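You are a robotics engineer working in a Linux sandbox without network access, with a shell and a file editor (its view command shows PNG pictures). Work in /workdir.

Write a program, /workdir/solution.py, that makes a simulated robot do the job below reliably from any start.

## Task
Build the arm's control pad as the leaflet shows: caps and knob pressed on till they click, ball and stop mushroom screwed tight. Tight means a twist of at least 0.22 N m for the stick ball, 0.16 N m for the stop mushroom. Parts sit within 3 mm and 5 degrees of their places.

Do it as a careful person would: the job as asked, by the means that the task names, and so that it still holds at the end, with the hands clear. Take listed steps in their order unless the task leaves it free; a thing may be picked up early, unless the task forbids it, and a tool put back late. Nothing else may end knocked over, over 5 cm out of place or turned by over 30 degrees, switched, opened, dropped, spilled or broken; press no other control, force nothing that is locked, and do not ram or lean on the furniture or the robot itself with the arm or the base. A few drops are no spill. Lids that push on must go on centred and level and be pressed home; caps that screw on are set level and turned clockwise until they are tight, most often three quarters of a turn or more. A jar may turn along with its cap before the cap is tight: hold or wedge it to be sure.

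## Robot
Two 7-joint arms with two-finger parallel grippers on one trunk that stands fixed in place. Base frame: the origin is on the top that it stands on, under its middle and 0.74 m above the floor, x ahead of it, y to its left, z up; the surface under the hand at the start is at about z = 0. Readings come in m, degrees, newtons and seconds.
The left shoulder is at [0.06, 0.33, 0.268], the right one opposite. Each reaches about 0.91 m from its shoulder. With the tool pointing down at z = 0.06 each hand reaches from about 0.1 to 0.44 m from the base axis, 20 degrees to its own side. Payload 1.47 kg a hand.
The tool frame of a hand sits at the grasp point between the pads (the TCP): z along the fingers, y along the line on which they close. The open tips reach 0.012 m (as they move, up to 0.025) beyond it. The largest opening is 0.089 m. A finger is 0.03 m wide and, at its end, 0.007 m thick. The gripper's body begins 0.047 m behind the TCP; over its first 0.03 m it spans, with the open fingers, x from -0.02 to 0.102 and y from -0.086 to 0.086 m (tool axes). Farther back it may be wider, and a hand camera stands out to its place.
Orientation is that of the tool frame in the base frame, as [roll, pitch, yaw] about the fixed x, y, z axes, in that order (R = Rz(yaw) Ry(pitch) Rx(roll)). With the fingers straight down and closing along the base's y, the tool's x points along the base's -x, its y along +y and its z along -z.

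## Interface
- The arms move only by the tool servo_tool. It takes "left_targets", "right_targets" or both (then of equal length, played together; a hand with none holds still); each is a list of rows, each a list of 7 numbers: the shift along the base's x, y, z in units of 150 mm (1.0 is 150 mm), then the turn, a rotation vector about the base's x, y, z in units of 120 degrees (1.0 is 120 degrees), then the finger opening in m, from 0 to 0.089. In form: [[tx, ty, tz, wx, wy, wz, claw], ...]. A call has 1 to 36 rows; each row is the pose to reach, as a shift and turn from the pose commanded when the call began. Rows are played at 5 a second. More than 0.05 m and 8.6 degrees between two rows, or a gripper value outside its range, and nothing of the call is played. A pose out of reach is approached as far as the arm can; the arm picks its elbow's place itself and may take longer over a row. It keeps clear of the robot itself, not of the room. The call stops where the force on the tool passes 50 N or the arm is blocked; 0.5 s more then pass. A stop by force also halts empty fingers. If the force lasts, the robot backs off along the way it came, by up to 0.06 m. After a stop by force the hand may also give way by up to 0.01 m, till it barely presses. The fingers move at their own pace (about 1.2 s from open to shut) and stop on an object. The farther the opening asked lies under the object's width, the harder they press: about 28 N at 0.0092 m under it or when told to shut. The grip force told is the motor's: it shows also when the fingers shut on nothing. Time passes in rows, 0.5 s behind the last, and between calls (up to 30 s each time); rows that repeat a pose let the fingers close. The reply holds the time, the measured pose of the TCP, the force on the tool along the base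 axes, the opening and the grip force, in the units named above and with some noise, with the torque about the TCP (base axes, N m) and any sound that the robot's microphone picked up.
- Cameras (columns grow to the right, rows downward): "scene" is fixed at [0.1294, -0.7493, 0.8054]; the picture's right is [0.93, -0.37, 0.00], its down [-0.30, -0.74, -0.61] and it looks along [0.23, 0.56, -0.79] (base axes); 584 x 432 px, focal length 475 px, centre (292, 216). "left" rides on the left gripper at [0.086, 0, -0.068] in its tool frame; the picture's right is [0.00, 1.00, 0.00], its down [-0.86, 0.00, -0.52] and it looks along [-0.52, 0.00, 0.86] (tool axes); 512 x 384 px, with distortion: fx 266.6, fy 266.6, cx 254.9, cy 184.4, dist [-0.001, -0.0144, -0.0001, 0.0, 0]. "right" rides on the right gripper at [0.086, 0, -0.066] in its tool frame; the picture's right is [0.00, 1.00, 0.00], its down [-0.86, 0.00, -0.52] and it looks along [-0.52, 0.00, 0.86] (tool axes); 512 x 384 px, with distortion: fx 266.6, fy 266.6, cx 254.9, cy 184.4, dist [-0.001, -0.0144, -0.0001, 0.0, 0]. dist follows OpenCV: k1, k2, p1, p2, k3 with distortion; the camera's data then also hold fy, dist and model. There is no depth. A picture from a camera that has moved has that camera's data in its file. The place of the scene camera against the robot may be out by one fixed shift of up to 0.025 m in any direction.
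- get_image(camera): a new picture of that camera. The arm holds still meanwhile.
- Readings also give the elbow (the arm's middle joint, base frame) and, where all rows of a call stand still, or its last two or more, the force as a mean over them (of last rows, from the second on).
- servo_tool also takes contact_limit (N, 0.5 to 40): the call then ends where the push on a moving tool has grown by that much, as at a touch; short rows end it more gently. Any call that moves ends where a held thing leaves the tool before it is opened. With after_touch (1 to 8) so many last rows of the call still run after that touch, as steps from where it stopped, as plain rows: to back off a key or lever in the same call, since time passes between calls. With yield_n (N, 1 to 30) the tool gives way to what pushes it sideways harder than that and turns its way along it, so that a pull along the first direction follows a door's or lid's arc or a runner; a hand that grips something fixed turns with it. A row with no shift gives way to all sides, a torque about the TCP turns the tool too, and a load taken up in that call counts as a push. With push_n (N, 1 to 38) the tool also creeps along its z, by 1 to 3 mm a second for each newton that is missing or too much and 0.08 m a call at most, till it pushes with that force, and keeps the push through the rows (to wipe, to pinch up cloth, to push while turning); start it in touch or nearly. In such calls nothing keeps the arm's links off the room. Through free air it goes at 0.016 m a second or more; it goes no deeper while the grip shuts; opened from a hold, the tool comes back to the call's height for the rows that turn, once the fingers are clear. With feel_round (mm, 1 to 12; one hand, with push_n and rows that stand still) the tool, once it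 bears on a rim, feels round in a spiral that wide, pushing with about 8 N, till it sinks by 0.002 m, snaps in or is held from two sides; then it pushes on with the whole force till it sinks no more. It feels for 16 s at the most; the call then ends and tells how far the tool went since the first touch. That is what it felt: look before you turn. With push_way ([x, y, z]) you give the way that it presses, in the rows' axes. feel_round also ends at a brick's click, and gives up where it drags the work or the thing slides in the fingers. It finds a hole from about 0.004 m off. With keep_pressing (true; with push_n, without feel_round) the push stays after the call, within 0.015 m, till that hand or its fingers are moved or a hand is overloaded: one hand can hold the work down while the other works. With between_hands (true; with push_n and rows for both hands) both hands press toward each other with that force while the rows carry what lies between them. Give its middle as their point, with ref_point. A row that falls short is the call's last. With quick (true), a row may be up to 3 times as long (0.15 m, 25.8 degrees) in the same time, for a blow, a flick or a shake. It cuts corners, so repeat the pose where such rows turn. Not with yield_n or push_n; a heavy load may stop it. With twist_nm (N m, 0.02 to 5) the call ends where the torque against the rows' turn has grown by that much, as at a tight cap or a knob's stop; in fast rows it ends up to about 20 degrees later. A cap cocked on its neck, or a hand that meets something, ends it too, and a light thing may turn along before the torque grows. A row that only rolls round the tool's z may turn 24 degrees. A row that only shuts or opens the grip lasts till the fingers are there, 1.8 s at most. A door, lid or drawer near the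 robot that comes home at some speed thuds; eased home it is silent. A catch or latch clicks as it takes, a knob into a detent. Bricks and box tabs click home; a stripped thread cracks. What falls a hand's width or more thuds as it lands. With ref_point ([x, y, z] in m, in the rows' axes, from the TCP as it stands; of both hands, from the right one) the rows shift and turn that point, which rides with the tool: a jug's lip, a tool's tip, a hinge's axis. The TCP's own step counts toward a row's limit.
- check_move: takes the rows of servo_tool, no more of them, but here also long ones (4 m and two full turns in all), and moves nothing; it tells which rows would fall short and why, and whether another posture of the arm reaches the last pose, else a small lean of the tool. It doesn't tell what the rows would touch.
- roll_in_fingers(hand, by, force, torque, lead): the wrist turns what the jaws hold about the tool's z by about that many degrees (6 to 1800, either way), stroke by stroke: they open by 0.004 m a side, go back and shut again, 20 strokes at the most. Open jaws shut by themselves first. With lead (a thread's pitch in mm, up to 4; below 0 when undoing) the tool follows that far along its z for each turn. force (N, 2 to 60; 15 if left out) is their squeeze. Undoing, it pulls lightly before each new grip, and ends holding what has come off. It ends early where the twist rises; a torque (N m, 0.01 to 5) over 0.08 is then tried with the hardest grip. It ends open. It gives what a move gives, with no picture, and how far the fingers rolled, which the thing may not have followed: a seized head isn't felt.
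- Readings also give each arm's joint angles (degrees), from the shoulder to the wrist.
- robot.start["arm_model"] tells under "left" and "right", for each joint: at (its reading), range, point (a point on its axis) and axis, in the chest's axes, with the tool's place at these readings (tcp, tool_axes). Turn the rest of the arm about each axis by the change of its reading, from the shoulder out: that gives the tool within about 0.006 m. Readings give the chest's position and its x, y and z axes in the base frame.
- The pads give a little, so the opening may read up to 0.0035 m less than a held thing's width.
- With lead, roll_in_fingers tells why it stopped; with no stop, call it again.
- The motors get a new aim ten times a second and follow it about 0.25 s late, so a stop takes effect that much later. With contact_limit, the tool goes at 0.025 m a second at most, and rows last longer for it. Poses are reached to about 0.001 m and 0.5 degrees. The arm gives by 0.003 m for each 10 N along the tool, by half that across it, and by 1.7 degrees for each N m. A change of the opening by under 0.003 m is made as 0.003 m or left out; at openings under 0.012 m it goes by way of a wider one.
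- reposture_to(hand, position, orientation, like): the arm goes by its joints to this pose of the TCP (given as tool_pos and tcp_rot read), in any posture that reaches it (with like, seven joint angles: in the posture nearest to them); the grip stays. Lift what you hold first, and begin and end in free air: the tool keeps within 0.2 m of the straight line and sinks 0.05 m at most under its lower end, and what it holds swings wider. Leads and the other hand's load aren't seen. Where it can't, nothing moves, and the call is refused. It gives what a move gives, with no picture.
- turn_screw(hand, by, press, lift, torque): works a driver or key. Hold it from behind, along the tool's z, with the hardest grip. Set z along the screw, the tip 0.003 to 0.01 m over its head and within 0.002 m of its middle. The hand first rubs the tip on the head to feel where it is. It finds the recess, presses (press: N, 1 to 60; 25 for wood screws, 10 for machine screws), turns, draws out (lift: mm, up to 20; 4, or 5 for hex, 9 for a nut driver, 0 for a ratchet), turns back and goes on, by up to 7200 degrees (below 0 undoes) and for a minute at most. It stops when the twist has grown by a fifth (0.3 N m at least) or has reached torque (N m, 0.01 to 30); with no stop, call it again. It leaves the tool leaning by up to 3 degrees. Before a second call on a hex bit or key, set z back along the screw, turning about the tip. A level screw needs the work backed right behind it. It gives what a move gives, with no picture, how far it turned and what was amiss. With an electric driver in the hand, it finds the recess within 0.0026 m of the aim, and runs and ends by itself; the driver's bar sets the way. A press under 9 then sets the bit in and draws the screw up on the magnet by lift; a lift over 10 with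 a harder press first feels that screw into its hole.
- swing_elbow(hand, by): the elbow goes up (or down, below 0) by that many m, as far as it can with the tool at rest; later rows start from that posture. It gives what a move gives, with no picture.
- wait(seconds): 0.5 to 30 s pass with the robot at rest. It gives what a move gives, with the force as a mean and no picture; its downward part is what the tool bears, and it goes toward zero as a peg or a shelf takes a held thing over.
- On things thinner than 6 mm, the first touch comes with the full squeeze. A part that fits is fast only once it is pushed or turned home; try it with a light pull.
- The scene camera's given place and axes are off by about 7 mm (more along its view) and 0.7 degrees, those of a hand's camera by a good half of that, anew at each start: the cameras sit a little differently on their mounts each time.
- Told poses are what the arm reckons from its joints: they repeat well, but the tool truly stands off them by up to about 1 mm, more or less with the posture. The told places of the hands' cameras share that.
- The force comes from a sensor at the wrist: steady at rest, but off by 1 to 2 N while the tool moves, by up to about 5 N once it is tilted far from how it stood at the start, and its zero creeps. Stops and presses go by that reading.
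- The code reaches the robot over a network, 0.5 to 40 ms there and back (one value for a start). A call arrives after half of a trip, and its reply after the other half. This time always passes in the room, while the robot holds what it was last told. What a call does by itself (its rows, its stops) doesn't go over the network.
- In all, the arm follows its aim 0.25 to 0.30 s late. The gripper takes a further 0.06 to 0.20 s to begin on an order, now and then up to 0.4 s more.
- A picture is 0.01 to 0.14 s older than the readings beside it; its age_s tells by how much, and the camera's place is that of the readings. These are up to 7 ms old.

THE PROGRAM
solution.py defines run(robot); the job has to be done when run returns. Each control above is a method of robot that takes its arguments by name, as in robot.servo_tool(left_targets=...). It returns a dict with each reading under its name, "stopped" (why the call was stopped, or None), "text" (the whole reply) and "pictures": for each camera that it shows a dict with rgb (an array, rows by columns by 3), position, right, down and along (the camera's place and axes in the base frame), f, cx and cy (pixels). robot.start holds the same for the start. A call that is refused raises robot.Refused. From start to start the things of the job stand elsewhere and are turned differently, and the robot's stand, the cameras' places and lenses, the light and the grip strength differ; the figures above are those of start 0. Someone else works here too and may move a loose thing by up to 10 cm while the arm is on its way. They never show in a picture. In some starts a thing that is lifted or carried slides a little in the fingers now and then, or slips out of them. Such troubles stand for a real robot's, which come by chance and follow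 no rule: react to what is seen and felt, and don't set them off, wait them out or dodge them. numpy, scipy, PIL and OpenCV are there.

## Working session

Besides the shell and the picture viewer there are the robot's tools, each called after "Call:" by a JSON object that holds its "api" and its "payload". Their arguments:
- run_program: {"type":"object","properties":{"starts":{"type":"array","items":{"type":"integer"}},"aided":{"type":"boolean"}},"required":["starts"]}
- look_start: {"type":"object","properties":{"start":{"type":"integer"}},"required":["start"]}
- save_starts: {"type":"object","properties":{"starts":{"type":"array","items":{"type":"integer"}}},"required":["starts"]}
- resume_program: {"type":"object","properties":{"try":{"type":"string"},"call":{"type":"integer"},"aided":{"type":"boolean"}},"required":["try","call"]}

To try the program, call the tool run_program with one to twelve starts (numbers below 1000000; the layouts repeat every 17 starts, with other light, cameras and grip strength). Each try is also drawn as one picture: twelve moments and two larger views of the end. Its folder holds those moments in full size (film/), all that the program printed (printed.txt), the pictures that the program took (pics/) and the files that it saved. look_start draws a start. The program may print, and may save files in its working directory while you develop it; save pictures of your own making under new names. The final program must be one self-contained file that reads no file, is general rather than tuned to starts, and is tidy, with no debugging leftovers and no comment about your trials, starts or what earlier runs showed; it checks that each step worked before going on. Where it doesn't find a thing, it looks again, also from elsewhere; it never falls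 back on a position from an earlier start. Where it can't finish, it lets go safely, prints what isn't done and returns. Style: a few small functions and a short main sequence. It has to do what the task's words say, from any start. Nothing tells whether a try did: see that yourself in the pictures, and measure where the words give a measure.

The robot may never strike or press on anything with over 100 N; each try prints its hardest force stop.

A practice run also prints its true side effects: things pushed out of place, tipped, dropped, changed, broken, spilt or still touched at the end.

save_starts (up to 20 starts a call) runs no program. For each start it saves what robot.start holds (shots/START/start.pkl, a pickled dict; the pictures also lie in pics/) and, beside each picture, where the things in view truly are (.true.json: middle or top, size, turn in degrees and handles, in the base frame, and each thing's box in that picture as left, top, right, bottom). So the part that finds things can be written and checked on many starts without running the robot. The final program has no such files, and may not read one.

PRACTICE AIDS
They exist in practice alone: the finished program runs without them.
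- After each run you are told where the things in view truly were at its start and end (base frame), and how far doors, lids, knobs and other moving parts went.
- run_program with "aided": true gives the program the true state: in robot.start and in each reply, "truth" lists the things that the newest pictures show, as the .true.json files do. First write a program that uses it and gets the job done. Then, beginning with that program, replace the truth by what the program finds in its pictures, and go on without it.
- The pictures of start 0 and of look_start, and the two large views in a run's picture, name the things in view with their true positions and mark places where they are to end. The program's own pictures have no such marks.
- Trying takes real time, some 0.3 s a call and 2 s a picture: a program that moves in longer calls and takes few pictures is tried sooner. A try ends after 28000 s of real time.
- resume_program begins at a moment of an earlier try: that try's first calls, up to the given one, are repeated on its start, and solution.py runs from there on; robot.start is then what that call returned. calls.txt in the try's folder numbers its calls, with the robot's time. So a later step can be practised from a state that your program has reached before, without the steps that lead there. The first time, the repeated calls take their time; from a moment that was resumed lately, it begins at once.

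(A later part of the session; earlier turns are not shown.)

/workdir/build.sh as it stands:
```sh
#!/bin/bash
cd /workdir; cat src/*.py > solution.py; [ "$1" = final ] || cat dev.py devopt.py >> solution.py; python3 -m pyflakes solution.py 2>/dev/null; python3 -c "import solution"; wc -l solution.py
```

```bash
cd /workdir; cat src/j_fallen.py src/k_retrieve.py src/z_main.py; cat dev.py; cat tr.sh
```

```text
# ---------------------------------------------------------------- seeing a part that has fallen

# A part that may lie anyhow: how well it fits the pictures, its middle, its tilt and the bearing in which it is tilted.
Fallen = namedtuple("Fallen", "kind score middle tilt way")
ROUGH_LIES = [(0, 0), (180, 0), *product((50, 130), range(0, 360, 90)), *product([90], range(0, 180, 45))]


def lies(step):
    """Tilts with their bearings, spread evenly by this step."""
    return [(tilt, way) for tilt in range(0, 181, step)
            for way in np.linspace(0, 360, int(360 / step * unit(tilt)[1]) + 1, endpoint=False)]


@lru_cache(None)
def rims(kind, tilt, way):
    """Circles on a tilted part, from its middle: its underside, its profile, and the mouths of its hole."""
    hole = kind.bore[0][0] if kind.bore else 3.5
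    corners = [*kind.corners, (hole, 0), (hole if kind.bore else 0, kind.height)]
    turn = Rotation.from_euler("ZY", [way, tilt], degrees=True).as_matrix()
    return np.array([circle(radius, height - kind.height / 2)[::8] for radius, height in corners]) @ turn.T


def grain(image, noise):
    """For each pixel the direction of the edge there, as the cosine and sine of twice its angle, and its weight."""
    dy, dx = np.gradient(np.atleast_3d(cv2.GaussianBlur(np.float32(image), (0, 0), 0.8)), axis=(0, 1))
    doubled = ((dx + 1j * dy) ** 2).sum(-1)
    doubled /= abs(doubled) + noise ** 2
    return doubled.real, doubled.imag, abs(doubled)


def sketch(kind, circles, far, half):
    """A part's body, edges and hole as seen along z from so far away. All lengths are in pixels."""
    def filled(corners):
        image = np.zeros((2 * half + 1, 2 * half + 1), np.uint8)
        return cv2.fillConvexPoly(image, corners, 100 * bool(np.ptp(corners, axis=0).any()), cv2.LINE_AA, 4) / 100

    flat = np.int32(16 * (circles[..., :2] / (1 + circles[..., 2:] / far) + half))
    end, hole, far_hole = map(filled, flat[[0, -2, -1] if circles[0, :, 2].mean() < 0 else [-3, -1, -2]])
    solid = filled(cv2.convexHull(flat.reshape(-1, 2))) * (1 - hole * (far_hole if kind in (RING, COLLAR) else 1))
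    return np.float32([solid, *grain(solid * (1 + 0.3 * (end - hole)), 0.1), hole])


def evidence(view, bench, kind, but):
    """For each pixel whether its colour speaks for a stray part of this kind or against it, and whether it counts.
    Things known to stand there don't count, but for the one at a place."""
    table = hidden_table(view, bench) < 0.5
    colours = sort_colours(view, table | (table.mean() < 0.005), COLOURS)
    own = having(colours, alike(kind)) & (kind is not SLEEVE)
    signs = np.select([own, having(colours, [WOOD, GREY])], [1, -1], -0.3) * (kind is not SLEEVE)
    known = bench.fittings() | bench.loose(but)
    like, unlike = (cover(view, *(pillar(*shape) for shape in known if (known[shape] in alike(kind)) == same))
                    for same in (True, False))
    counts = np.maximum(1 - unlike, cv2.dilate(np.float32(own), np.ones((7, 7)))) * (1 - like)
    counts *= 1 - hidden_room(view, bench)
    return np.float32(np.dstack([signs * counts, counts]))


def rewards(view, signs, kind, pixels, step):
    """What a sketch's body, edges and hole gain at these pixels, which lie a step apart on the part."""
    (colour, counts), rgb = view.sample(pixels, signs).transpose(2, 0, 1), view.sample(pixels)
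    grey = rgb.mean(-1)
    dark = np.clip(1 - (grey + 5) / (cv2.medianBlur(np.uint8(grey), int(16 / step) | 1) + 5.0), -0.1, 0.5) - 0.12
    cos, sin, _ = grain(1.6 * rgb - grey[..., None], step * np.median(view.rgb[::8, ::8]) / 18)
    edge = counts * step / (14 * kind.radius)
    return np.float32([colour * step ** 2 / (np.pi * kind.radius ** 2), cos * edge, sin * edge, -0.25 * edge,
                       dark * counts * step ** 2 / 38 * (not kind.bore or 0.5 * (kind is SLEEVE))])


def agreement(view, signs, kind, middles, shapes, step):
    """How well each of the shapes, put at each of the middles, fits a view."""
    centre = middles.mean(0)
    far = np.linalg.norm(centre - view.origin) / step
    axes = Rotation.align_vectors([centre - view.origin], [UP])[0].as_matrix()
    local = (middles - centre) @ axes / step
    shifts = np.int32(np.round(local[:, :2] / (1 + local[:, 2:] / far)))
    half, slack = int((np.hypot(kind.radius, kind.height / 2) + 2) / step), abs(shifts).max()
    layers = rewards(view, signs, kind, view.project(centre + grid([half + slack] * 2, 1) * step @ axes.T), step)
    sketches = np.array([sketch(kind, shape @ axes / step, far, half) for shape in shapes])
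    fits = np.tensordot(sliding_window_view(layers, sketches.shape[1:])[0], sketches, ([2, 3, 4], [1, 2, 3]))
    return fits[shifts[:, 1] + slack, shifts[:, 0] + slack]


def match(sights, bench, kind, centre, reach, options, step):
    """The place within reach of the centre, and the lie, that fit all views best and rest on what is below."""
    middles = centre + list(product(*(np.arange(-each, each + 0.01, 1.5 * step) for each in reach)))
    shapes = np.array([rims(kind, *lie) for lie in options])
    scores = np.mean([agreement(view, signs, kind, middles, shapes, step) for view, signs in sights], axis=0)
    aloft = (middles[:, 2] - bench.floor(middles))[:, None] + shapes[..., 2].min((1, 2))
    scores -= np.interp(aloft, [-6, -0.5, 0.5, 3], [0.5, 0, 0, 0.03])
    place, lie = np.unravel_index(scores.argmax(), scores.shape)
    return Fallen(kind, scores[place, lie], middles[place], *options[lie])


def scan(views, bench, kind, spot):
    """The middles of the best matches for a stray part on the table and on the console round a spot."""
    sights, middles = [(view, evidence(view, bench, kind, None)) for view in views], []
    found = [match(sights, bench, kind, tile + (floor + 19) * UP, (24, 24, 12), ROUGH_LIES, 1.5)
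             for tile in spot + grid((120, 120), 48.0).reshape(-1, 3)
             for floor in set(bench.floor(tile + grid((24, 24), 24.0)).flat)]
    for fallen in sorted(found, key=lambda fallen: -fallen.score):
        if fallen.score > 0.05 and all(np.linalg.norm(fallen.middle - middle) > 25 for middle in middles):
            middles.append(fallen.middle)
    return middles[:3]


def fit_closely(views, bench, kind, guess):
    sights = [(view, evidence(view, bench, kind, guess[:2])) for view in views]
    rough = match(sights, bench, kind, guess, (11, 11, 11), lies(30), 1.2)
    return match(sights, bench, kind, rough.middle, (4, 4, 5), lies(15), 0.7)


# ---------------------------------------------------------------- standing a fallen part up

def look_round(main, bench, kind, target, height, leans=(0,)):
    """Views of a point from four sides, and the parts in the colour of a missing one that seem to stand there.
    The bench takes in no new part of that kind, for it may be upside down or on its side."""
    arm = min((main, main.other), key=lambda arm: max(np.linalg.norm(target[:2] - arm.base), 640))
    known = [part for part in bench.parts if part.kind is kind]
    views = [view for lean, roll in product(leans, (45, 135, 225, 315))
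             if (view := look_at(arm, bench, target, [(height + more - lean / 2, roll, lean) for more in (0, 85)]))]
    seen = distinct(part for view in views for part in see_parts(view, bench) if part.kind.colour in alike(kind))
    bench.parts = known + [part for part in bench.parts if part.kind is not kind]
    return views, [part for part in seen if all(np.linalg.norm(part.place - other.place) > 12 for other in known)]


def guesses(main, bench, kind, place):
    """Points at which a stray part may lie, looked for further and further from a place."""
    spots = [*place, 0] + grid((780, 780), 260.0).reshape(-1, 3)
    for spot in sorted(spots, key=lambda spot: np.linalg.norm(spot[:2] - place)):
        if (abs(bench.frame.from_base(spot)[:2]) < (560, 400)).all():
            views, seen = look_round(main, bench, kind, spot, 220)
            yield from (np.r_[part.place, 12] for part in seen if part.kind is kind)
            yield from scan(views, bench, kind, spot) if len(views) > 1 else ()
            yield from (np.r_[part.place, 12] for part in seen if part.kind is not kind)


def find_stray(main, bench, kind, place):
    """A part of this kind that has to be stood on the table, or None if all stand there or none is found."""
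    for guess in guesses(main, bench, kind, place):
        views, seen = look_round(main, bench, kind, guess, max(135, guess[2] + 90), (0, 40) if kind is BALL else (0,))
        rivals = {kind, *(part.kind for part in bench.parts if np.linalg.norm(part.place - guess[:2]) < 12)}
        fits = [fit_closely(views, bench, rival, guess) for rival in rivals if len(views) > 1]
        fallen = max(fits, key=lambda fit: fit.score, default=None)
        if fallen and fallen.kind is kind and fallen.score > (0.35 if kind is SLEEVE else 0.55):
            bench.forget(Part(kind, fallen.middle[:2], 0))
            seen = [part for part in seen if part.kind is kind and np.linalg.norm(part.place - fallen.middle[:2]) < 4]
            if not seen or 20 < fallen.tilt < (160 if kind.bore else 200):
                return fallen
            bench.parts += seen
            if not bench.misses(kind):
                return None
    bench.lost.append(kind)
    return None


def stray_hold(fallen, heading, lean):
    """A merit for gripping a stray part with the tool turned so, the part's width there and the lean at which it is
    then upright. Gripped across its axis it can be turned up; by its ends, or a ball anyhow, it can only be moved."""
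    along, across = unit(fallen.tilt)[1] * unit(fallen.way - heading)
    if abs(across) > 0.95 and fallen.kind is not BALL:
        return -150, fallen.kind.height, lean
    turn = 180 if fallen.kind.bore else 360
    upright = (bearing([unit(fallen.tilt)[0], along]) + lean + 10 + turn / 2) % turn - 10 - turn / 2
    merit = -100 * abs(across) ** 1.5 if abs(across) < 0.3 or fallen.kind is BALL else -np.inf
    return merit, 2 * fallen.kind.radius, upright


def stray_holds(bench, fallen):
    """Grips on a stray part, each with a merit, the part's middle in the tool's axes and the hold that it gives.
    The best let the hand set the part down upright, and without a drop, by leaning the other way."""
    kind = fallen.kind
    headings = [*fallen.way + np.arange(0, 360, 15), *bench.frame.yaw + np.arange(0, 360, 90)]
    for heading, lean in product(headings, (-55, -45, -30, -15, 0, 15, 25, 35)):
        worth, width, upright = stray_hold(fallen, heading, lean)
        for shift, depth in product((0, 7, -7, 11, -11), (9, 6, 3, 3 * (kind is BALL))) if worth > -np.inf else ():
            middle = np.array([shift, 0, tip_reach(width) - depth])
            held = Held(kind, middle + kind.height / 2 * np.insert(unit(upright)[::-1], 1, 0), upright, width)
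            last = last_leans(held)[0]
            drop = max(0, -np.subtract(*undersides(held, last))) * (kind is not DISC)
            merit = (worth + 3 * min(depth, 6) - max(abs(upright - last), 10) - 1.5 * drop
                     - 0.1 * (abs(lean) + abs(last) + shift ** 2))
            yield from ((merit + spare / 2, Grip(heading, lean, shift, spare), middle, held) for spare in (16, 8))


def stray_grips(arm, bench, fallen):
    """The best grips on a stray part that leave room for the hand: each with its pose and the hold that it gives."""
    holds, given = sorted(stray_holds(bench, fallen), key=lambda hold: -hold[0]), []
    place = Part(fallen.kind, fallen.middle[:2], 0)
    for _, grip, middle, held in holds:
        point = fallen.middle - Pose(0, 0, 0, *grip[:2]).cartesian(0)[1] @ middle
        pose = arm.pose_at(point, (grip.roll - bearing(point[:2] - arm.base)) % 360, grip.lean)
        if 25 < pose.roll < 335 and grip[:2] not in given and not bench.was_blocked(place, grip):
            path = [pose.cartesian(arm.base, back) for back in range(0, 41, 10)]
            points = np.vstack([swept(path, held.gap + spare) for spare in (0, grip.spare)])
            if min(points[:, 2].min(), hand_room(bench, points, place.place, bench.fittings())) > 1.2:
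                given.append(grip[:2])
                yield grip, pose, held


def take_stray(main, bench, fallen):
    """Tries to take a stray part. Gives the arm that holds it, or None."""
    for arm in (main, main.other):
        if np.linalg.norm(fallen.middle[:2] - arm.base) > 800:
            continue
        for grip, pose, held in islice(stray_grips(arm, bench, fallen), 40):
            park(arm.other, bench)
            if travel(arm, bench, pose._replace(height=max(TRAVEL, pose.height + 50)), pose):
                bench.blocked.append((fallen.middle[:2], grip))
                arm.grip(held.gap + grip.spare)
                arm.move(*pose.cartesian(arm.base), step=4, contact_limit=4)
                if arm.at[2] < pose.height + 3:
                    narrowest = min(held.kind.width, held.gap)
                    arm.grip(narrowest - 15)
                    arm.held = held._replace(gap=arm.gap)
                    if narrowest - 3.5 < arm.gap < held.gap + 3.5 and comes_free(arm):
                        return arm
                    let_go(arm, grip.spare)
                return lift(arm)
    raise Hopeless(f"the {fallen.kind.name} lies where no hand gets at it")


def retrieve(main, bench):
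    """Finds a part that may have fallen, and turns it till it stands upright on the table."""
    for _ in range(12):
        if not (bench.stray and bench.misses(bench.stray[0]) and (fallen := find_stray(main, bench, *bench.stray))):
            bench.stray = None
            return
        bench.stray = fallen.kind, fallen.middle[:2]
        if arm := take_stray(main, bench, fallen):
            bench.stray = set_down(arm, bench)
    raise Hopeless(f"the {fallen.kind.name} cannot be stood upright")


# ---------------------------------------------------------------- the job

def recover(arm, bench):
    """Lifts the hand clear and stands what it still holds on the table. Notes where its part may be now."""
    arm.sync()
    if arm.held and arm.gap < arm.held.gap - 5:
        bench.stray, arm.held = (arm.held.kind, arm.at[:2]), None
    lift(arm)
    if arm.held:
        bench.stray = set_down(arm, bench)


def do_step(arm, bench, kind, post):
    """Brings a part onto its post and makes it fast. A part that has stayed on the post is taken up there."""
    at_post = False
    for _ in range(12):
        try:
            for each in (arm, arm.other):
                recover(each, bench)
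            if at_post := at_post and sits_on(arm, bench, kind, post):
                grip_on_post(arm, bench, kind, post)
            else:
                retrieve(arm, bench)
                fetch(arm, bench, kind)
            if not at_post or comes_free(arm):
                at_post, arm.clicked, arm.rolled, bench.stray = True, False, 0, (kind, bench.post(post)[:2])
                check_hold(arm, go_over(arm, bench, post))
                slip_on(arm, bench, post)
            if fasten(arm) and sits_on(arm, bench, kind, post):
                bench.done, bench.stray = [*bench.done, (kind, post)], None
                return
            raise Trouble(f"the {kind.name} is not home yet")
        except (Trouble, arm.robot.Refused) as trouble:
            print(f"Trying again: {trouble}.")
    raise Hopeless(f"the {kind.name} does not get home on the {post} post")


def stand_clear(arm, bench):
    """Lets go of what the hand still holds, without dropping it, and takes the hand out of the way."""
    with suppress(Trouble, arm.robot.Refused):
        recover(arm, bench)
    with suppress(Trouble, arm.robot.Refused):
        if arm.held:
            arm.shift(-arm.aim[2] * UP, step=4, contact_limit=4)
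            let_go(arm, 16)
        if arm.aim[2] < 200:
            arm.shift((200 - arm.aim[2]) * UP)
        park(arm, bench)


def run(robot):
    arms, bench = [Arm(robot, side) for side in BASES], None
    arms[0].other, arms[1].other = arms[::-1]
    try:
        arm, bench = survey(robot, arms)
        for kind, post in STEPS:
            do_step(arm, bench, kind, post)
        print("The control pad is built.")
    except (Hopeless, robot.Refused) as reason:
        left = STEPS[len(bench.done) if bench else 0:]
        print(f"Stopped: {reason}. Not done:", ", ".join(f"{kind.name} on {post}" for kind, post in left))
    for arm in arms if bench else ():
        stand_clear(arm, bench)


# ======== dev wrapper
import pickle as _pk, traceback as _tb, time as _time
np.set_printoptions(suppress=True, precision=2, linewidth=170)
_run, _look, _note, LOG, STATE, TRACE = run, Arm.look, Arm.note, [], {}, []
TIMES = {}
def _stack(skip=2):
    return "/".join([f.name for f in _tb.extract_stack()[:-skip] if f.name not in ("run", "<module>", "g", "play", "move", "<genexpr>", "do_step", "_lk", "_fp", "_ds", "main", "_run_code", "_run_module_as_main", "mount_part", "slip_on", "hold", "shift", "travel", "route", "swing", "_ds")][-3:])
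def T(*a): TRACE.append(" ".join(str(x) for x in a))
def print(*a):
    import builtins; builtins.print(STATE.get("n"), *a); T("PRINT", *a)
class _Spy:
    def __init__(s, robot): s.r = robot; s.n = 0
    def __getattr__(s, k):
        f = getattr(s.r, k)
        if k in ("start", "Refused"): return f
        def g(**kw):
            t0 = _time.time()
            try: r = f(**kw)
            except s.r.Refused as e: T("refused", k, str(e)[:60], np.round(kw.get("like", 0)), np.round(kw.get("position", 0), 3), "from", "" ); s.n += 1; raise
            TIMES[k] = TIMES.get(k, 0) + np.array([1, _time.time() - t0]); s.n += 1; STATE["last"] = r; STATE["n"] = s.n
            if r.get("time_s", 0) > STATE.get("limit", 1750): raise RuntimeError("dev time guard")
            if k == "check_move":
                if "every row is in reach" not in r["text"]: T(s.n, "?", _stack(1), r["text"].split("(", 1)[-1][:50])
            elif k != "get_image":
                side = kw.get("hand") or ("left" if "left_targets" in kw else "right"); a = STATE.get(side); b = STATE.get("bench")
                R = Rotation.from_euler("xyz", r[side + "_tcp_rot"], degrees=True).as_matrix(); p = np.array(r[side + "_tool_pos"]) * 1000
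                if a and a.held: p = p + R @ a.held.foot
                if b and b.frame: p = b.frame.from_base(p)
                heard = [x for x in r["text"].split("\n") if "heard" in x or "leant" in x or "left the" in x]
                T(s.n, f"{r['time_s']:.0f}", side[0], _stack(1), "F" if a and a.held else "T", p.round(1), "f", (np.array(r[side + "_wrist_force"]) @ R * [1, 1, -1]).round(1), "tz", round(r[side + "_ft_torque"][2], 2),
                  "g", round(r[side + "_finger_gap"] * 1000, 1), "tilt", round(np.degrees(np.arccos(min(1, -R[2, 2]))), 1), *[f"{x[:7]}={y}" for x, y in kw.items() if "targets" not in x and x not in ("hand", "position", "orientation", "like")], (r["stopped"] or "").replace(side + " hand", "").replace("the force on the tool changed", "touch").replace("stopped in ", "")[:70], *heard,
                  " | ".join(x for x in r["text"].split("\n") if not x.startswith(("left_", "right_", "time_s", "chest", "truth", "heard", "stopped")))[:300])
                if k == "reposture_to":
                    dj = np.array(r[side + "_joint angles"]) - kw["like"]; T("      J", np.round(r[side + "_joint angles"]), "off", (np.array(r[side + "_tool_pos"]) - kw["position"]) * 1000)
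                    if abs(dj).max() > 25 and not r["stopped"]: print("posture differs", np.round(kw["like"]), dj.round())
                if any(w in r["text"] for w in ("leant", "thud", "crack", "left the tool")): print(">", heard[:1], "at", p.round())
            return r
        return g
def _lk(self):
    v = _look(self); r = STATE["last"]
    p = dict(r["pictures"][self.side]); p["rgb"] = cv2.imencode(".png", p["rgb"])[1]
    LOG.append(dict(picture=p, tool=v.tool, tool_axes=v.tool_axes, gap=v.gap, truth=r.get("truth"), side=self.side, call=STATE["n"], tag=_stack(),
                    extra=dict(frame=tuple(STATE["bench"].frame or ()), step=STATE.get("step"), leaflet=tuple(STATE["bench"].leaflet), held=self.held and (self.held.kind.name, self.held.foot))))
    T(STATE["n"], "LOOK", len(LOG) - 1, LOG[-1]["tag"])
    return v
Arm.look = _lk
_binit, _ainit, _fit, _step = Bench.__init__, Arm.__init__, fit_part, do_step
def _bi(self, *a):
    _binit(self, *a)
    if "find_console" in _stack(1): STATE["bench"] = self
def _ai(self, *a): _ainit(self, *a); STATE[self.side] = self
def _fp(view, kind, foot, *a):
    out = _fit(view, kind, foot, *a)
    if "judge" not in _stack(1): T("   FIT", _stack(1), kind.name, "shift(tool)", ((out[0] - foot) @ view.tool_axes).round(2), "in tool", ((out[0] - view.tool) @ view.tool_axes).round(2), "share", round(out[1], 2))
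    return out
def _ds(arm, bench, kind, post):
    STATE["step"] = (kind.name, post); T("==== STEP", kind.name, post, np.array(bench.frame)); return _step(arm, bench, kind, post)
Bench.__init__, Arm.__init__, fit_part, do_step = _bi, _ai, _fp, _ds
def run(robot):
    t0 = _time.time()
    for side in BASES:
        if side not in robot.start.setdefault("pictures", {}): robot.start["pictures"][side] = robot.get_image(camera=side)["pictures"][side]
    try: _run(_Spy(robot))
    except Exception: print(_tb.format_exc()[-300:])
    _pk.dump(dict(views=LOG, frame=tuple(STATE["bench"].frame or ()), mounts={s: STATE[s].mount for s in BASES if s in STATE}), open("log.pkl", "wb"))
    open("trace.txt", "w").write("\n".join(TRACE) + "\n")
    print({k: v.round().tolist() for k, v in TIMES.items()}, "cpu", round(_time.process_time()), "pictures", len(LOG), "real", round(_time.time() - t0), "sim", round(STATE["last"].get("time_s", 0)))
def _watch(name):
    f = globals()[name]
    def g(*a):
        r = f(*a)
        T("   RESULT", name, r)
        if not r and name != "sits_on": print("!!", name, "failed", STATE.get("step"))
        return r
    globals()[name] = g
for _n in ("fasten", "sits_on"): _watch(_n)
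#!/bin/bash
grep -E "${2:-STEP|PRINT|FIT|press|screw|tighten|ease}" /workdir/runs/$1/trace.txt | sed 's/contact=/c/; s/tilt /t/; s/[a-z]* joints allow.*]//' | cut -c1-${3:-150}
```

```bash
cd /workdir; cp -r src tmp/src_recovery1; cp tmp/dev_drop.py devopt.py; ./build.sh
```

```text
1728 solution.py
```

Call:
{"api": "run_program", "payload": {"starts": [801,802,803,804,805,806], "aided": true}}

```text
start 801: the program ran to its end; ended at 323 s after 217 calls; force stops 0; side effects: none; picture: runs/049_start801/film.png
truly, at the start (base frame, m): pad console middle [0.36, -0.25, 0.04], turned -90.0 degrees; button ring middle [0.465, -0.499, 0.006], turned 49.0 degrees; button ring middle [0.489, 0.042, 0.006], turned -97.0 degrees; button ring middle [0.185, 0.036, 0.006], turned 126.0 degrees; button ring middle [0.251, -0.431, 0.006], turned -6.0 degrees; button ring middle [0.51, -0.288, 0.006], turned -35.0 degrees; dust disc middle [0.307, -0.012, 0.006], turned 176.0 degrees; stick sleeve middle [0.199, -0.239, 0.011], turned -47.0 degrees; stop collar middle [0.38, -0.535, 0.006], turned -121.0 degrees; button cap middle [0.226, -0.159, 0.01], turned 65.0 degrees; button cap middle [0.348, -0.458, 0.01], turned 79.0 degrees; button cap middle [0.196, -0.372, 0.01], turned -175.0 degrees; button cap middle [0.25, 0.067, 0.01], turned 82.0 degrees; stick ball middle [0.217, -0.315, 0.016], turned 50.0 degrees; stop mushroom middle [0.507, -0.38, 0.014], turned -75.0 degrees; speed knob middle [0.5, -0.171, 0.01], turned -127.0 degrees
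truly, at the end (base frame, m): pad console middle [0.36, -0.25, 0.04], turned -90.0 degrees; button ring middle [0.325, -0.25, 0.042], turned 163.0 degrees; button ring middle [0.324, -0.35, 0.042], turned -47.0 degrees; button ring middle [0.324, -0.299, 0.042], turned 145.0 degrees; button ring middle [0.383, -0.3, 0.042], turned 176.0 degrees; button ring middle [0.382, -0.25, 0.042], turned 17.0 degrees; dust disc middle [0.307, -0.012, 0.006], turned 176.0 degrees; stick sleeve middle [0.199, -0.239, 0.011], turned -47.0 degrees; stop collar middle [0.38, -0.535, 0.006], turned -121.0 degrees; button cap middle [0.226, -0.159, 0.01], turned 65.0 degrees; button cap middle [0.348, -0.458, 0.01], turned 79.0 degrees; button cap middle [0.237, -0.489, 0.01], turned 124.0 degrees; button cap middle [0.25, 0.067, 0.01], turned 82.0 degrees; stick ball middle [0.217, -0.315, 0.016], turned 50.0 degrees; stop mushroom middle [0.507, -0.38, 0.014], turned -75.0 degrees; speed knob middle [0.5, -0.171, 0.01], turned -127.0 degrees
165 DROP white cap way
166 Trying again: the white cap is no longer in the fingers.
186 fit 0.7  [25  3 49] t15 true 14 e2
203 Trying again: the right hand was stopped on its way up (None).
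204 Trying again: the right hand was stopped on its way up (None).
205 Trying again: the right hand was stopped on its way up (None).
206 Trying again: the right hand was stopped on its way up (None).
207 Trying again: the right hand was stopped on its way up (None).
208 Trying again: the right hand was stopped on its way up (None).
209 Trying again: the right hand was stopped on its way up (None).
210 Trying again: the right hand was stopped on its way up (None).
211 Trying again: the right hand was stopped on its way up (None).
212 Trying again: the right hand was stopped on its way up (None).
213 Trying again: the right hand was stopped on its way up (None).
213 Stopped: the white cap does not get home on the HOME post. Not done: white cap on HOME, purple cap on SLOW, green cap on GRIP, amber cap on DROP, blue cap on TURN, knob on SPEED, collar on STOP, mushroom on STOP, dust disc on MOVE, sleeve on MOVE, ball on MOVE
217 {'get_image': [48.0, 54.0], 'reposture_to': [55.0, 127.0], 'servo_tool': [113.0, 183.0]} cpu 53 pictures 46 real 426 sim 322

start 802: the program ran to its end; ended at 1551 s after 861 calls; force stops 0; side effects: none; picture: runs/049_start802/film.png
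truly, at the start (base frame, m): pad console middle [0.356, -0.3, 0.04], turned -90.0 degrees; button ring middle [0.42, -0.484, 0.006], turned -52.0 degrees; button ring middle [0.5, -0.289, 0.006], turned -138.0 degrees; button ring middle [0.369, -0.104, 0.006], turned -122.0 degrees; button ring middle [0.476, -0.129, 0.006], turned -88.0 degrees; button ring middle [0.445, 0.007, 0.006], turned -85.0 degrees; dust disc middle [0.341, 0.148, 0.006], turned -129.0 degrees; stick sleeve middle [0.246, -0.032, 0.011], turned 9.0 degrees; button cap middle [0.162, -0.194, 0.01], turned 61.0 degrees; button cap middle [0.093, -0.253, 0.01], turned 69.0 degrees; button cap middle [0.309, -0.057, 0.01], turned 148.0 degrees; button cap middle [0.384, -0.58, 0.01], turned -152.0 degrees; button cap middle [0.579, 0.012, 0.01], turned -65.0 degrees; stick ball middle [0.235, -0.499, 0.016], turned 21.0 degrees; stop mushroom middle [0.177, -0.267, 0.014], turned -163.0 degrees; speed knob middle [0.443, -0.07, 0.01], turned -71.0 degrees
truly, at the end (base frame, m): pad console middle [0.356, -0.3, 0.04], turned -90.0 degrees; button ring middle [0.319, -0.3, 0.042], turned 132.0 degrees; button ring middle [0.377, -0.35, 0.042], turned 157.0 degrees; button ring middle [0.378, -0.3, 0.042], turned -108.0 degrees; button ring middle [0.319, -0.35, 0.042], turned -74.0 degrees; button ring middle [0.319, -0.399, 0.042], turned -37.0 degrees; dust disc middle [0.334, -0.215, 0.042], turned 81.0 degrees; stick sleeve middle [0.334, -0.215, 0.059], turned -163.0 degrees; stop collar middle [0.391, -0.412, 0.042], turned 95.0 degrees; button cap middle [0.32, -0.3, 0.055], turned 105.0 degrees; button cap middle [0.319, -0.35, 0.055], turned 92.0 degrees; button cap middle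 [0.319, -0.4, 0.055], turned -155.0 degrees; button cap middle [0.378, -0.3, 0.055], turned -25.0 degrees; button cap middle [0.377, -0.35, 0.055], turned -48.0 degrees; stick ball middle [0.334, -0.215, 0.085], turned 156.0 degrees; stop mushroom middle [0.391, -0.412, 0.063], turned -102.0 degrees
52 DROP ring way
53 Trying again: the ring is no longer in the fingers.
74 fit 1.3  [-12  53  42] t0 true 0 e1
107 fit 1.8  [270   0   6] t0 true 0 e1
139 DROP ring way
140 Trying again: the ring is no longer in the fingers.
160 fit 1.1  [91 -7 53] t90 true 90 e1
191 fit 1.9  [232 -23   6] t0 true 0 e1
393 DROP blue cap way
394 Trying again: the blue cap is no longer in the fingers.
424 fit 0.1  [ 324 -137   10] t180
451 fit 2.2  [-128  -46   46] t0 true 0 e0
482 fit 2.2  [-180 -180   10] t0 true 0 e1
644 > ['heard: thud'] at [-85. -23. 140.]
644 DROP sleeve way
645 Trying again: the sleeve is no longer in the fingers.
665 fit 1.6  [-164  -48   10] t180 true 0 e1
701 > ['heard: thud'] at [-86. -24. 139.]
701 DROP ball way
702 Trying again: the ball is no longer in the fingers.
738 fit 1.6  [ 285 -187   17] t165 true 159 e2
781 fit 1.6  [ 237 -141   19] t60 true 47 e1
824 fit 1.6  [ 248 -108   17] t0 true 0 e1
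858 The control pad is built.
861 {'get_image': [205.0, 210.0], 'reposture_to': [249.0, 603.0], 'servo_tool': [403.0, 726.0], 'roll_in_fingers': [3.0, 270.0]} cpu 166 pictures 204 real 1989 sim 1551

start 803: the program ran to its end; ended at 2151 s after 1210 calls; force stops 0; side effects: none; picture: runs/049_start803/film.png
truly, at the start (base frame, m): pad console middle [0.352, -0.212, 0.04], turned -97.0 degrees; button ring middle [0.187, -0.252, 0.006], turned -13.0 degrees; button ring middle [0.161, 0.135, 0.006], turned 166.0 degrees; button ring middle [0.349, 0.156, 0.006], turned 14.0 degrees; button ring middle [0.118, -0.082, 0.006], turned 53.0 degrees; button ring middle [0.35, -0.006, 0.006], turned 31.0 degrees; dust disc middle [0.221, -0.001, 0.006], turned 85.0 degrees; stick sleeve middle [0.273, -0.408, 0.011], turned 8.0 degrees; stop collar middle [0.252, -0.546, 0.006], turned 17.0 degrees; button cap middle [0.184, -0.152, 0.01], turned 74.0 degrees; button cap middle [0.553, -0.478, 0.01], turned 68.0 degrees; button cap middle [0.497, -0.132, 0.01], turned -82.0 degrees; button cap middle [0.484, -0.184, 0.01], turned 157.0 degrees; button cap middle [0.508, 0.005, 0.01], turned 59.0 degrees; stick ball middle [0.49, -0.464, 0.016], turned 87.0 degrees; stop mushroom middle [0.431, -0.455, 0.014], turned 90.0 degrees
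truly, at the end (base frame, m): pad console middle [0.352, -0.212, 0.04], turned -97.0 degrees; button ring middle [0.304, -0.306, 0.042], turned 83.0 degrees; button ring middle [0.368, -0.263, 0.042], turned 171.0 degrees; button ring middle [0.316, -0.207, 0.042], turned 38.0 degrees; button ring middle [0.309, -0.257, 0.042], turned 59.0 degrees; button ring middle [0.374, -0.214, 0.042], turned 101.0 degrees; dust disc middle [0.341, -0.124, 0.042], turned -55.0 degrees; stick sleeve middle [0.337, -0.228, 0.044], turned -102.0 degrees; button cap middle [0.316, -0.207, 0.055], turned 102.0 degrees; button cap middle [0.31, -0.257, 0.055], turned 162.0 degrees; button cap middle [0.304, -0.306, 0.055], turned -23.0 degrees; button cap middle [0.374, -0.214, 0.055], turned -114.0 degrees; button cap middle [0.368, -0.264, 0.055], turned 171.0 degrees; speed knob middle [0.411, -0.156, 0.05], turned -166.0 degrees
30 DROP ring way
31 Trying again: the ring is no longer in the fingers.
51 fit 1.6  [-35  14  42] t0 true 0 e1
82 fit 1.9  [ 29 150   7] t0 true 0 e1
91 fit 0.6  [-43 129  10] t15
109 fit 0.9  [234 166  16] t15
117 fit 0.2  [163 300  17] t105
135 fit 1.9  [  60 -159    6] t0 true 0 e1
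166 fit 1.9  [206  24   6] t0 true 0 e0
175 fit 0.4  [343 -54  11] t15
211 fit 1.9  [-364  -47    6] t0 true 0 e1
220 fit 1.0  [-192 -155    6] t0
235 fit 1.0  [234 166  17] t15
243 fit 0.3  [159 317  17] t90
282 fit 2.0  [-100 -249    6] t0 true 0 e1
313 fit 1.9  [-239  -31    6] t0 true 0 e1
322 fit 1.9  [-321 -232    7] t0 true 0 e1
439 Trying again: the white cap is not where it was seen.
478 DROP purple cap post
479 Trying again: the purple cap is no longer in the fingers.
489 Trying again: the purple cap has moved in the fingers.
514 fit 2.2  [ 61 150  10] t0 true 0 e1
572 DROP amber cap post
573 Trying again: the amber cap is no longer in the fingers.
631 > ['heard: thud'] at [-62.  52. 140.]
631 DROP knob way
632 Trying again: the knob is no longer in the fingers.
652 fit 2.2  [-184  -26   11] t90 true 90 e1
684 fit 2.4  [-240   17   10] t0 true 0 e1
750 DROP mushroom post
751 Trying again: the mushroom is no longer in the fingers.
778 DROP dust disc way
779 Trying again: the dust disc is no longer in the fingers.
799 fit 1.6  [-124  -71   42] t0 true 0 e0
830 fit 1.7  [ -86 -183    7] t0 true 0 e1
863 DROP sleeve way
864 Trying again: the sleeve is no longer in the fingers.
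893 fit 0.1  [ 55 -26  48] t15
902 fit 0.2  [104 -21  47] t120
911 fit 0.2  [53 36 49] t135
926 fit 0.1  [-144 -336   10] t75
947 fit 0.2  [-244  220   13] t30
957 fit 0.2  [  0 232   7] t90
967 fit 0.1  [-104  225    8] t90
1007 fit 0.2  [148 241   7] t90
1017 fit 0.2  [ 52 235   8] t90
1027 fit 0.2  [ 93 239   8] t90
1208 Stopped: no sleeve stands on the table. Not done: sleeve on MOVE, ball on MOVE
1210 {'get_image': [356.0, 357.0], 'reposture_to': [505.0, 1141.0], 'servo_tool': [346.0, 625.0], 'roll_in_fingers': [1.0, 88.0]} cpu 312 pictures 355 real 2532 sim 2151

start 804: the program ran to its end; ended at 833 s after 4180 calls; force stops 0; side effects: none; picture: runs/049_start804/film.png
truly, at the start (base frame, m): pad console middle [0.316, 0.163, 0.04], turned -134.0 degrees; button ring middle [0.358, 0.014, 0.006], turned -178.0 degrees; button ring middle [0.173, 0.303, 0.006], turned -51.0 degrees; button ring middle [0.516, 0.464, 0.006], turned 114.0 degrees; button ring middle [-0.088, 0.108, 0.006], turned -64.0 degrees; button ring middle [0.475, 0.133, 0.006], turned -3.0 degrees; dust disc middle [0.281, 0.397, 0.006], turned 60.0 degrees; stop collar middle [0.097, 0.166, 0.006], turned 140.0 degrees; button cap middle [0.24, 0.276, 0.01], turned -70.0 degrees; button cap middle [0.185, 0.204, 0.01], turned 62.0 degrees; button cap middle [0.125, 0.032, 0.01], turned 170.0 degrees; button cap middle [0.068, 0.081, 0.01], turned 166.0 degrees; button cap middle [0.532, 0.283, 0.01], turned -61.0 degrees; speed knob middle [0.525, 0.349, 0.01], turned -79.0 degrees; leaflet middle [0.549, -0.025, 0.133], turned -140.0 degrees
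truly, at the end (base frame, m): pad console middle [0.316, 0.163, 0.04], turned -134.0 degrees; button ring middle [0.297, 0.113, 0.042], turned -125.0 degrees; button ring middle [0.29, 0.189, 0.042], turned 6.0 degrees; button ring middle [0.256, 0.153, 0.042], turned 144.0 degrees; button ring middle [0.22, 0.117, 0.042], turned 95.0 degrees; button ring middle [0.331, 0.148, 0.042], turned 58.0 degrees; dust disc middle [0.281, 0.397, 0.006], turned 60.0 degrees; stop collar middle [0.097, 0.166, 0.006], turned 140.0 degrees; button cap middle [0.363, 0.386, 0.015], turned -82.0 degrees; button cap middle [0.185, 0.204, 0.01], turned 62.0 degrees; button cap middle [0.125, 0.032, 0.01], turned 170.0 degrees; button cap middle [0.332, 0.148, 0.055], turned -131.0 degrees; button cap middle [0.297, 0.112, 0.055], turned 20.0 degrees; stick ball middle [0.222, -0.06, 0.016], turned -146.0 degrees; stop mushroom middle [0.304, -0.053, 0.014], turned -34.0 degrees; speed knob middle [0.525, 0.349, 0.01], turned -79.0 degrees
180 Trying again: the white cap has moved in the fingers.
205 fit 1.8  [-240  -89   10] t0 true 0 e1
275 > ['heard: thud'] at [ -1. -38. 140.]
275 DROP green cap way
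276 Trying again: the green cap is no longer in the fingers.
296 fit 2.6  [-171  -25   10] t180 true 180 e0
327 fit 1.5  [-225  -99   15] t90 true 90 e1
334 Trying again: there is no free spot for the green cap.
334 Trying again: there is no free spot for the green cap.
334 Trying again: there is no free spot for the green cap.
334 Trying again: there is no free spot for the green cap.
334 Trying again: there is no free spot for the green cap.
334 Trying again: there is no free spot for the green cap.
334 Trying again: there is no free spot for the green cap.
334 Trying again: there is no free spot for the green cap.
334 Trying again: there is no free spot for the green cap.
334 Trying again: there is no free spot for the green cap.
334 Trying again: there is no free spot for the green cap.
334 Stopped: the green cap does not get home on the GRIP post. Not done: green cap on GRIP, amber cap on DROP, blue cap on TURN, knob on SPEED, collar on STOP, mushroom on STOP, dust disc on MOVE, sleeve on MOVE, ball on MOVE
4180 {'get_image': [79.0, 86.0], 'reposture_to': [92.0, 211.0], 'servo_tool': [169.0, 294.0]} cpu 292 pictures 78 real 2494 sim 833

start 805: the program ran to its end; ended at 1735 s after 960 calls; force stops 0; side effects: none; picture: runs/049_start805/film.png
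truly, at the start (base frame, m): pad console middle [0.347, 0.111, 0.04], turned -135.0 degrees; button ring middle [0.145, -0.081, 0.006], turned 152.0 degrees; button ring middle [0.497, 0.444, 0.006], turned 77.0 degrees; button ring middle [0.413, 0.466, 0.006], turned -122.0 degrees; button ring middle [0.464, 0.297, 0.006], turned -25.0 degrees; button ring middle [0.65, 0.243, 0.006], turned -31.0 degrees; dust disc middle [0.532, 0.213, 0.006], turned 39.0 degrees; stick sleeve middle [0.124, 0.105, 0.011], turned -83.0 degrees; stop collar middle [0.192, -0.03, 0.006], turned -43.0 degrees; button cap middle [0.294, 0.234, 0.01], turned 93.0 degrees; button cap middle [0.174, -0.189, 0.01], turned 142.0 degrees; button cap middle [0.209, 0.207, 0.01], turned 52.0 degrees; button cap middle [0.377, -0.042, 0.01], turned 56.0 degrees; button cap middle [0.505, 0.089, 0.01], turned 114.0 degrees; stick ball middle [0.113, 0.022, 0.016], turned 148.0 degrees; stop mushroom middle [0.039, -0.146, 0.014], turned 109.0 degrees
truly, at the end (base frame, m): pad console middle [0.347, 0.111, 0.04], turned -135.0 degrees; button ring middle [0.363, 0.096, 0.042], turned -55.0 degrees; button ring middle [0.328, 0.06, 0.042], turned 124.0 degrees; button ring middle [0.287, 0.101, 0.042], turned -98.0 degrees; button ring middle [0.322, 0.136, 0.042], turned -153.0 degrees; button ring middle [0.251, 0.066, 0.042], turned 34.0 degrees; dust disc middle [0.391, 0.187, 0.042], turned -92.0 degrees; stick sleeve middle [0.392, 0.187, 0.059], turned -127.0 degrees; stop collar middle [0.294, 0.006, 0.042], turned 155.0 degrees; button cap middle [0.322, 0.137, 0.055], turned 47.0 degrees; button cap middle [0.287, 0.101, 0.055], turned 1.0 degrees; button cap middle [0.252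, 0.066, 0.055], turned 133.0 degrees; button cap middle [0.363, 0.096, 0.055], turned -96.0 degrees; button cap middle [0.328, 0.06, 0.055], turned 178.0 degrees; stick ball middle [0.392, 0.187, 0.085], turned -46.0 degrees; stop mushroom middle [0.294, 0.006, 0.063], turned -66.0 degrees
60 DROP ring way
61 Trying again: the ring is no longer in the fingers.
82 fit 0.8  [26  7 52] t90 true 90 e2
113 fit 1.9  [-229  -50    6] t0
122 fit 1.8  [-306  121    6] t0
177 DROP ring way
178 Trying again: the ring is no longer in the fingers.
199 fit 1.5  [-59  13  42] t0 true 0 e2
222 fit 1.6  [-59  12  41] t0 true 0 e1
253 fit 1.9  [-240  -59    6] t0 true 0 e1
308 Trying again: the white cap has moved in the fingers.
333 fit 1.9  [-149 -181   10] t0 true 0 e1
389 DROP green cap way
390 Trying again: the green cap is no longer in the fingers.
410 fit 1.4  [-26 -99  15] t90 true 90 e1
440 fit 2.1  [-125 -180   10] t0 true 0 e1
468 Trying again: the amber cap is not where it was seen.
482 DROP amber cap way
483 Trying again: the amber cap is no longer in the fingers.
504 fit 2.7  [83 15 45] t180 true 180 e1
537 fit 2.3  [255  90  10] t0 true 0 e1
620 DROP knob way
621 Trying again: the knob is no longer in the fingers.
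641 fit 2.0  [-95 -96  10] t0
664 Trying again: the knob has moved in the fingers.
688 fit 2.4  [-124 -182   10] t0
728 > ['heard: thud'] at [111.  35. 140.]
728 DROP collar way
729 Trying again: the collar is no longer in the fingers.
750 fit 2.5  [209 -12   7] t0 true 0 e1
781 > ['heard: thud'] at [291.  15. 100.]
781 Trying again: the mushroom is no longer in the fingers.
802 fit 1.9  [318   3  14] t0 true 0 e1
811 > ['heard: thud'] at [285.  16. 104.]
811 Trying again: the mushroom is no longer in the fingers.
832 fit 1.9  [301  10  14] t0 true 0 e1
899 DROP sleeve post
900 Trying again: the sleeve is no longer in the fingers.
936 DROP ball post
937 Trying again: the ball is no longer in the fingers.
958 The control pad is built.
960 {'get_image': [245.0, 257.0], 'reposture_to': [273.0, 684.0], 'servo_tool': [439.0, 788.0], 'roll_in_fingers': [3.0, 289.0]} cpu 205 pictures 244 real 2236 sim 1735

start 806: the program ran to its end; ended at 1635 s after 933 calls; force stops 0; side effects: none; picture: runs/049_start806/film.png
truly, at the start (base frame, m): pad console middle [0.34, -0.221, 0.04], turned -88.0 degrees; button ring middle [0.552, -0.514, 0.006], turned 4.0 degrees; button ring middle [0.153, 0.077, 0.006], turned 173.0 degrees; button ring middle [0.173, -0.216, 0.006], turned 14.0 degrees; button ring middle [0.276, 0.054, 0.006], turned -101.0 degrees; button ring middle [0.481, -0.062, 0.006], turned -179.0 degrees; dust disc middle [0.287, 0.134, 0.006], turned 52.0 degrees; stick sleeve middle [0.076, -0.494, 0.011], turned -116.0 degrees; stop collar middle [0.206, -0.394, 0.006], turned -59.0 degrees; button cap middle [0.211, -0.153, 0.01], turned 29.0 degrees; button cap middle [0.374, -0.569, 0.01], turned -64.0 degrees; button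 cap middle [0.497, -0.236, 0.01], turned 138.0 degrees; button cap middle [0.313, -0.571, 0.01], turned 102.0 degrees; button cap middle [0.45, 0.021, 0.01], turned 13.0 degrees; stick ball middle [0.29, -0.432, 0.016], turned 83.0 degrees; stop mushroom middle [0.484, -0.382, 0.014], turned 64.0 degrees
truly, at the end (base frame, m): pad console middle [0.34, -0.221, 0.04], turned -88.0 degrees; button ring middle [0.307, -0.322, 0.042], turned 97.0 degrees; button ring middle [0.304, -0.222, 0.042], turned -172.0 degrees; button ring middle [0.305, -0.272, 0.042], turned 135.0 degrees; button ring middle [0.364, -0.271, 0.042], turned -76.0 degrees; button ring middle [0.362, -0.22, 0.042], turned -49.0 degrees; dust disc middle [0.316, -0.137, 0.042], turned -113.0 degrees; stick sleeve middle [0.315, -0.138, 0.059], turned -156.0 degrees; stop collar middle [0.379, -0.332, 0.042], turned 49.0 degrees; button cap middle [0.304, -0.222, 0.055], turned 64.0 degrees; button cap middle [0.305, -0.272, 0.055], turned 65.0 degrees; button cap middle [0.307, -0.322, 0.055], turned 137.0 degrees; button cap middle [0.362, -0.221, 0.055], turned -133.0 degrees; button cap middle [0.363, -0.271, 0.055], turned 63.0 degrees; stick ball middle [0.316, -0.137, 0.085], turned -92.0 degrees; stop mushroom middle [0.379, -0.332, 0.063], turned -160.0 degrees
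67 DROP ring way
68 Trying again: the ring is no longer in the fingers.
88 fit 1.9  [300 201   6] t0 true 0 e1
97 fit 0.2  [ 2 24 42] t0 true 0 e4
115 fit 1.0  [208 -59  16] t15
124 fit 0.5  [349 -39  10] t15
148 fit 0.0  [128 213  17] t105
158 fit 0.0  [ 33 219  17] t105
168 fit 0.0  [-25 225  17] t120
186 fit 1.8  [-123  -74   42] t0 true 180 e0
217 fit 2.0  [-180 -150    7] t0 true 180 e1
368 Trying again: the green cap is not where it was seen.
446 > ['heard: thud'] at [-62.  51. 140.]
446 DROP knob way
447 Trying again: the knob is no longer in the fingers.
467 fit 2.4  [ 17 155  10] t0 true 0 e1
548 DROP mushroom post
549 Trying again: the mushroom is no longer in the fingers.
576 > ['heard: thud'] at [-86. -23. 139.]
576 DROP dust disc way
577 Trying again: the dust disc is no longer in the fingers.
597 fit 1.7  [-328  -42    6] t0 true 0 e1
645 DROP sleeve way
646 Trying again: the sleeve is no longer in the fingers.
666 fit 1.2  [-48 -33  47] t165 true 0 e2
697 fit 1.5  [-238  -27   11] t165 true 0 e3
735 DROP ball post
736 Trying again: the ball is no longer in the fingers.
769 fit 1.8  [-220  -30   16] t150 true 159 e1
811 fit 1.6  [-236  -23   19] t45 true 47 e2
855 fit 1.6  [-226  -34   19] t30 true 47 e1
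897 fit 1.6  [-236  -29   16] t0 true 0 e1
931 The control pad is built.
933 {'get_image': [238.0, 248.0], 'reposture_to': [291.0, 664.0], 'servo_tool': [401.0, 705.0], 'roll_in_fingers': [3.0, 261.0]} cpu 185 pictures 237 real 2075 sim 1635
```

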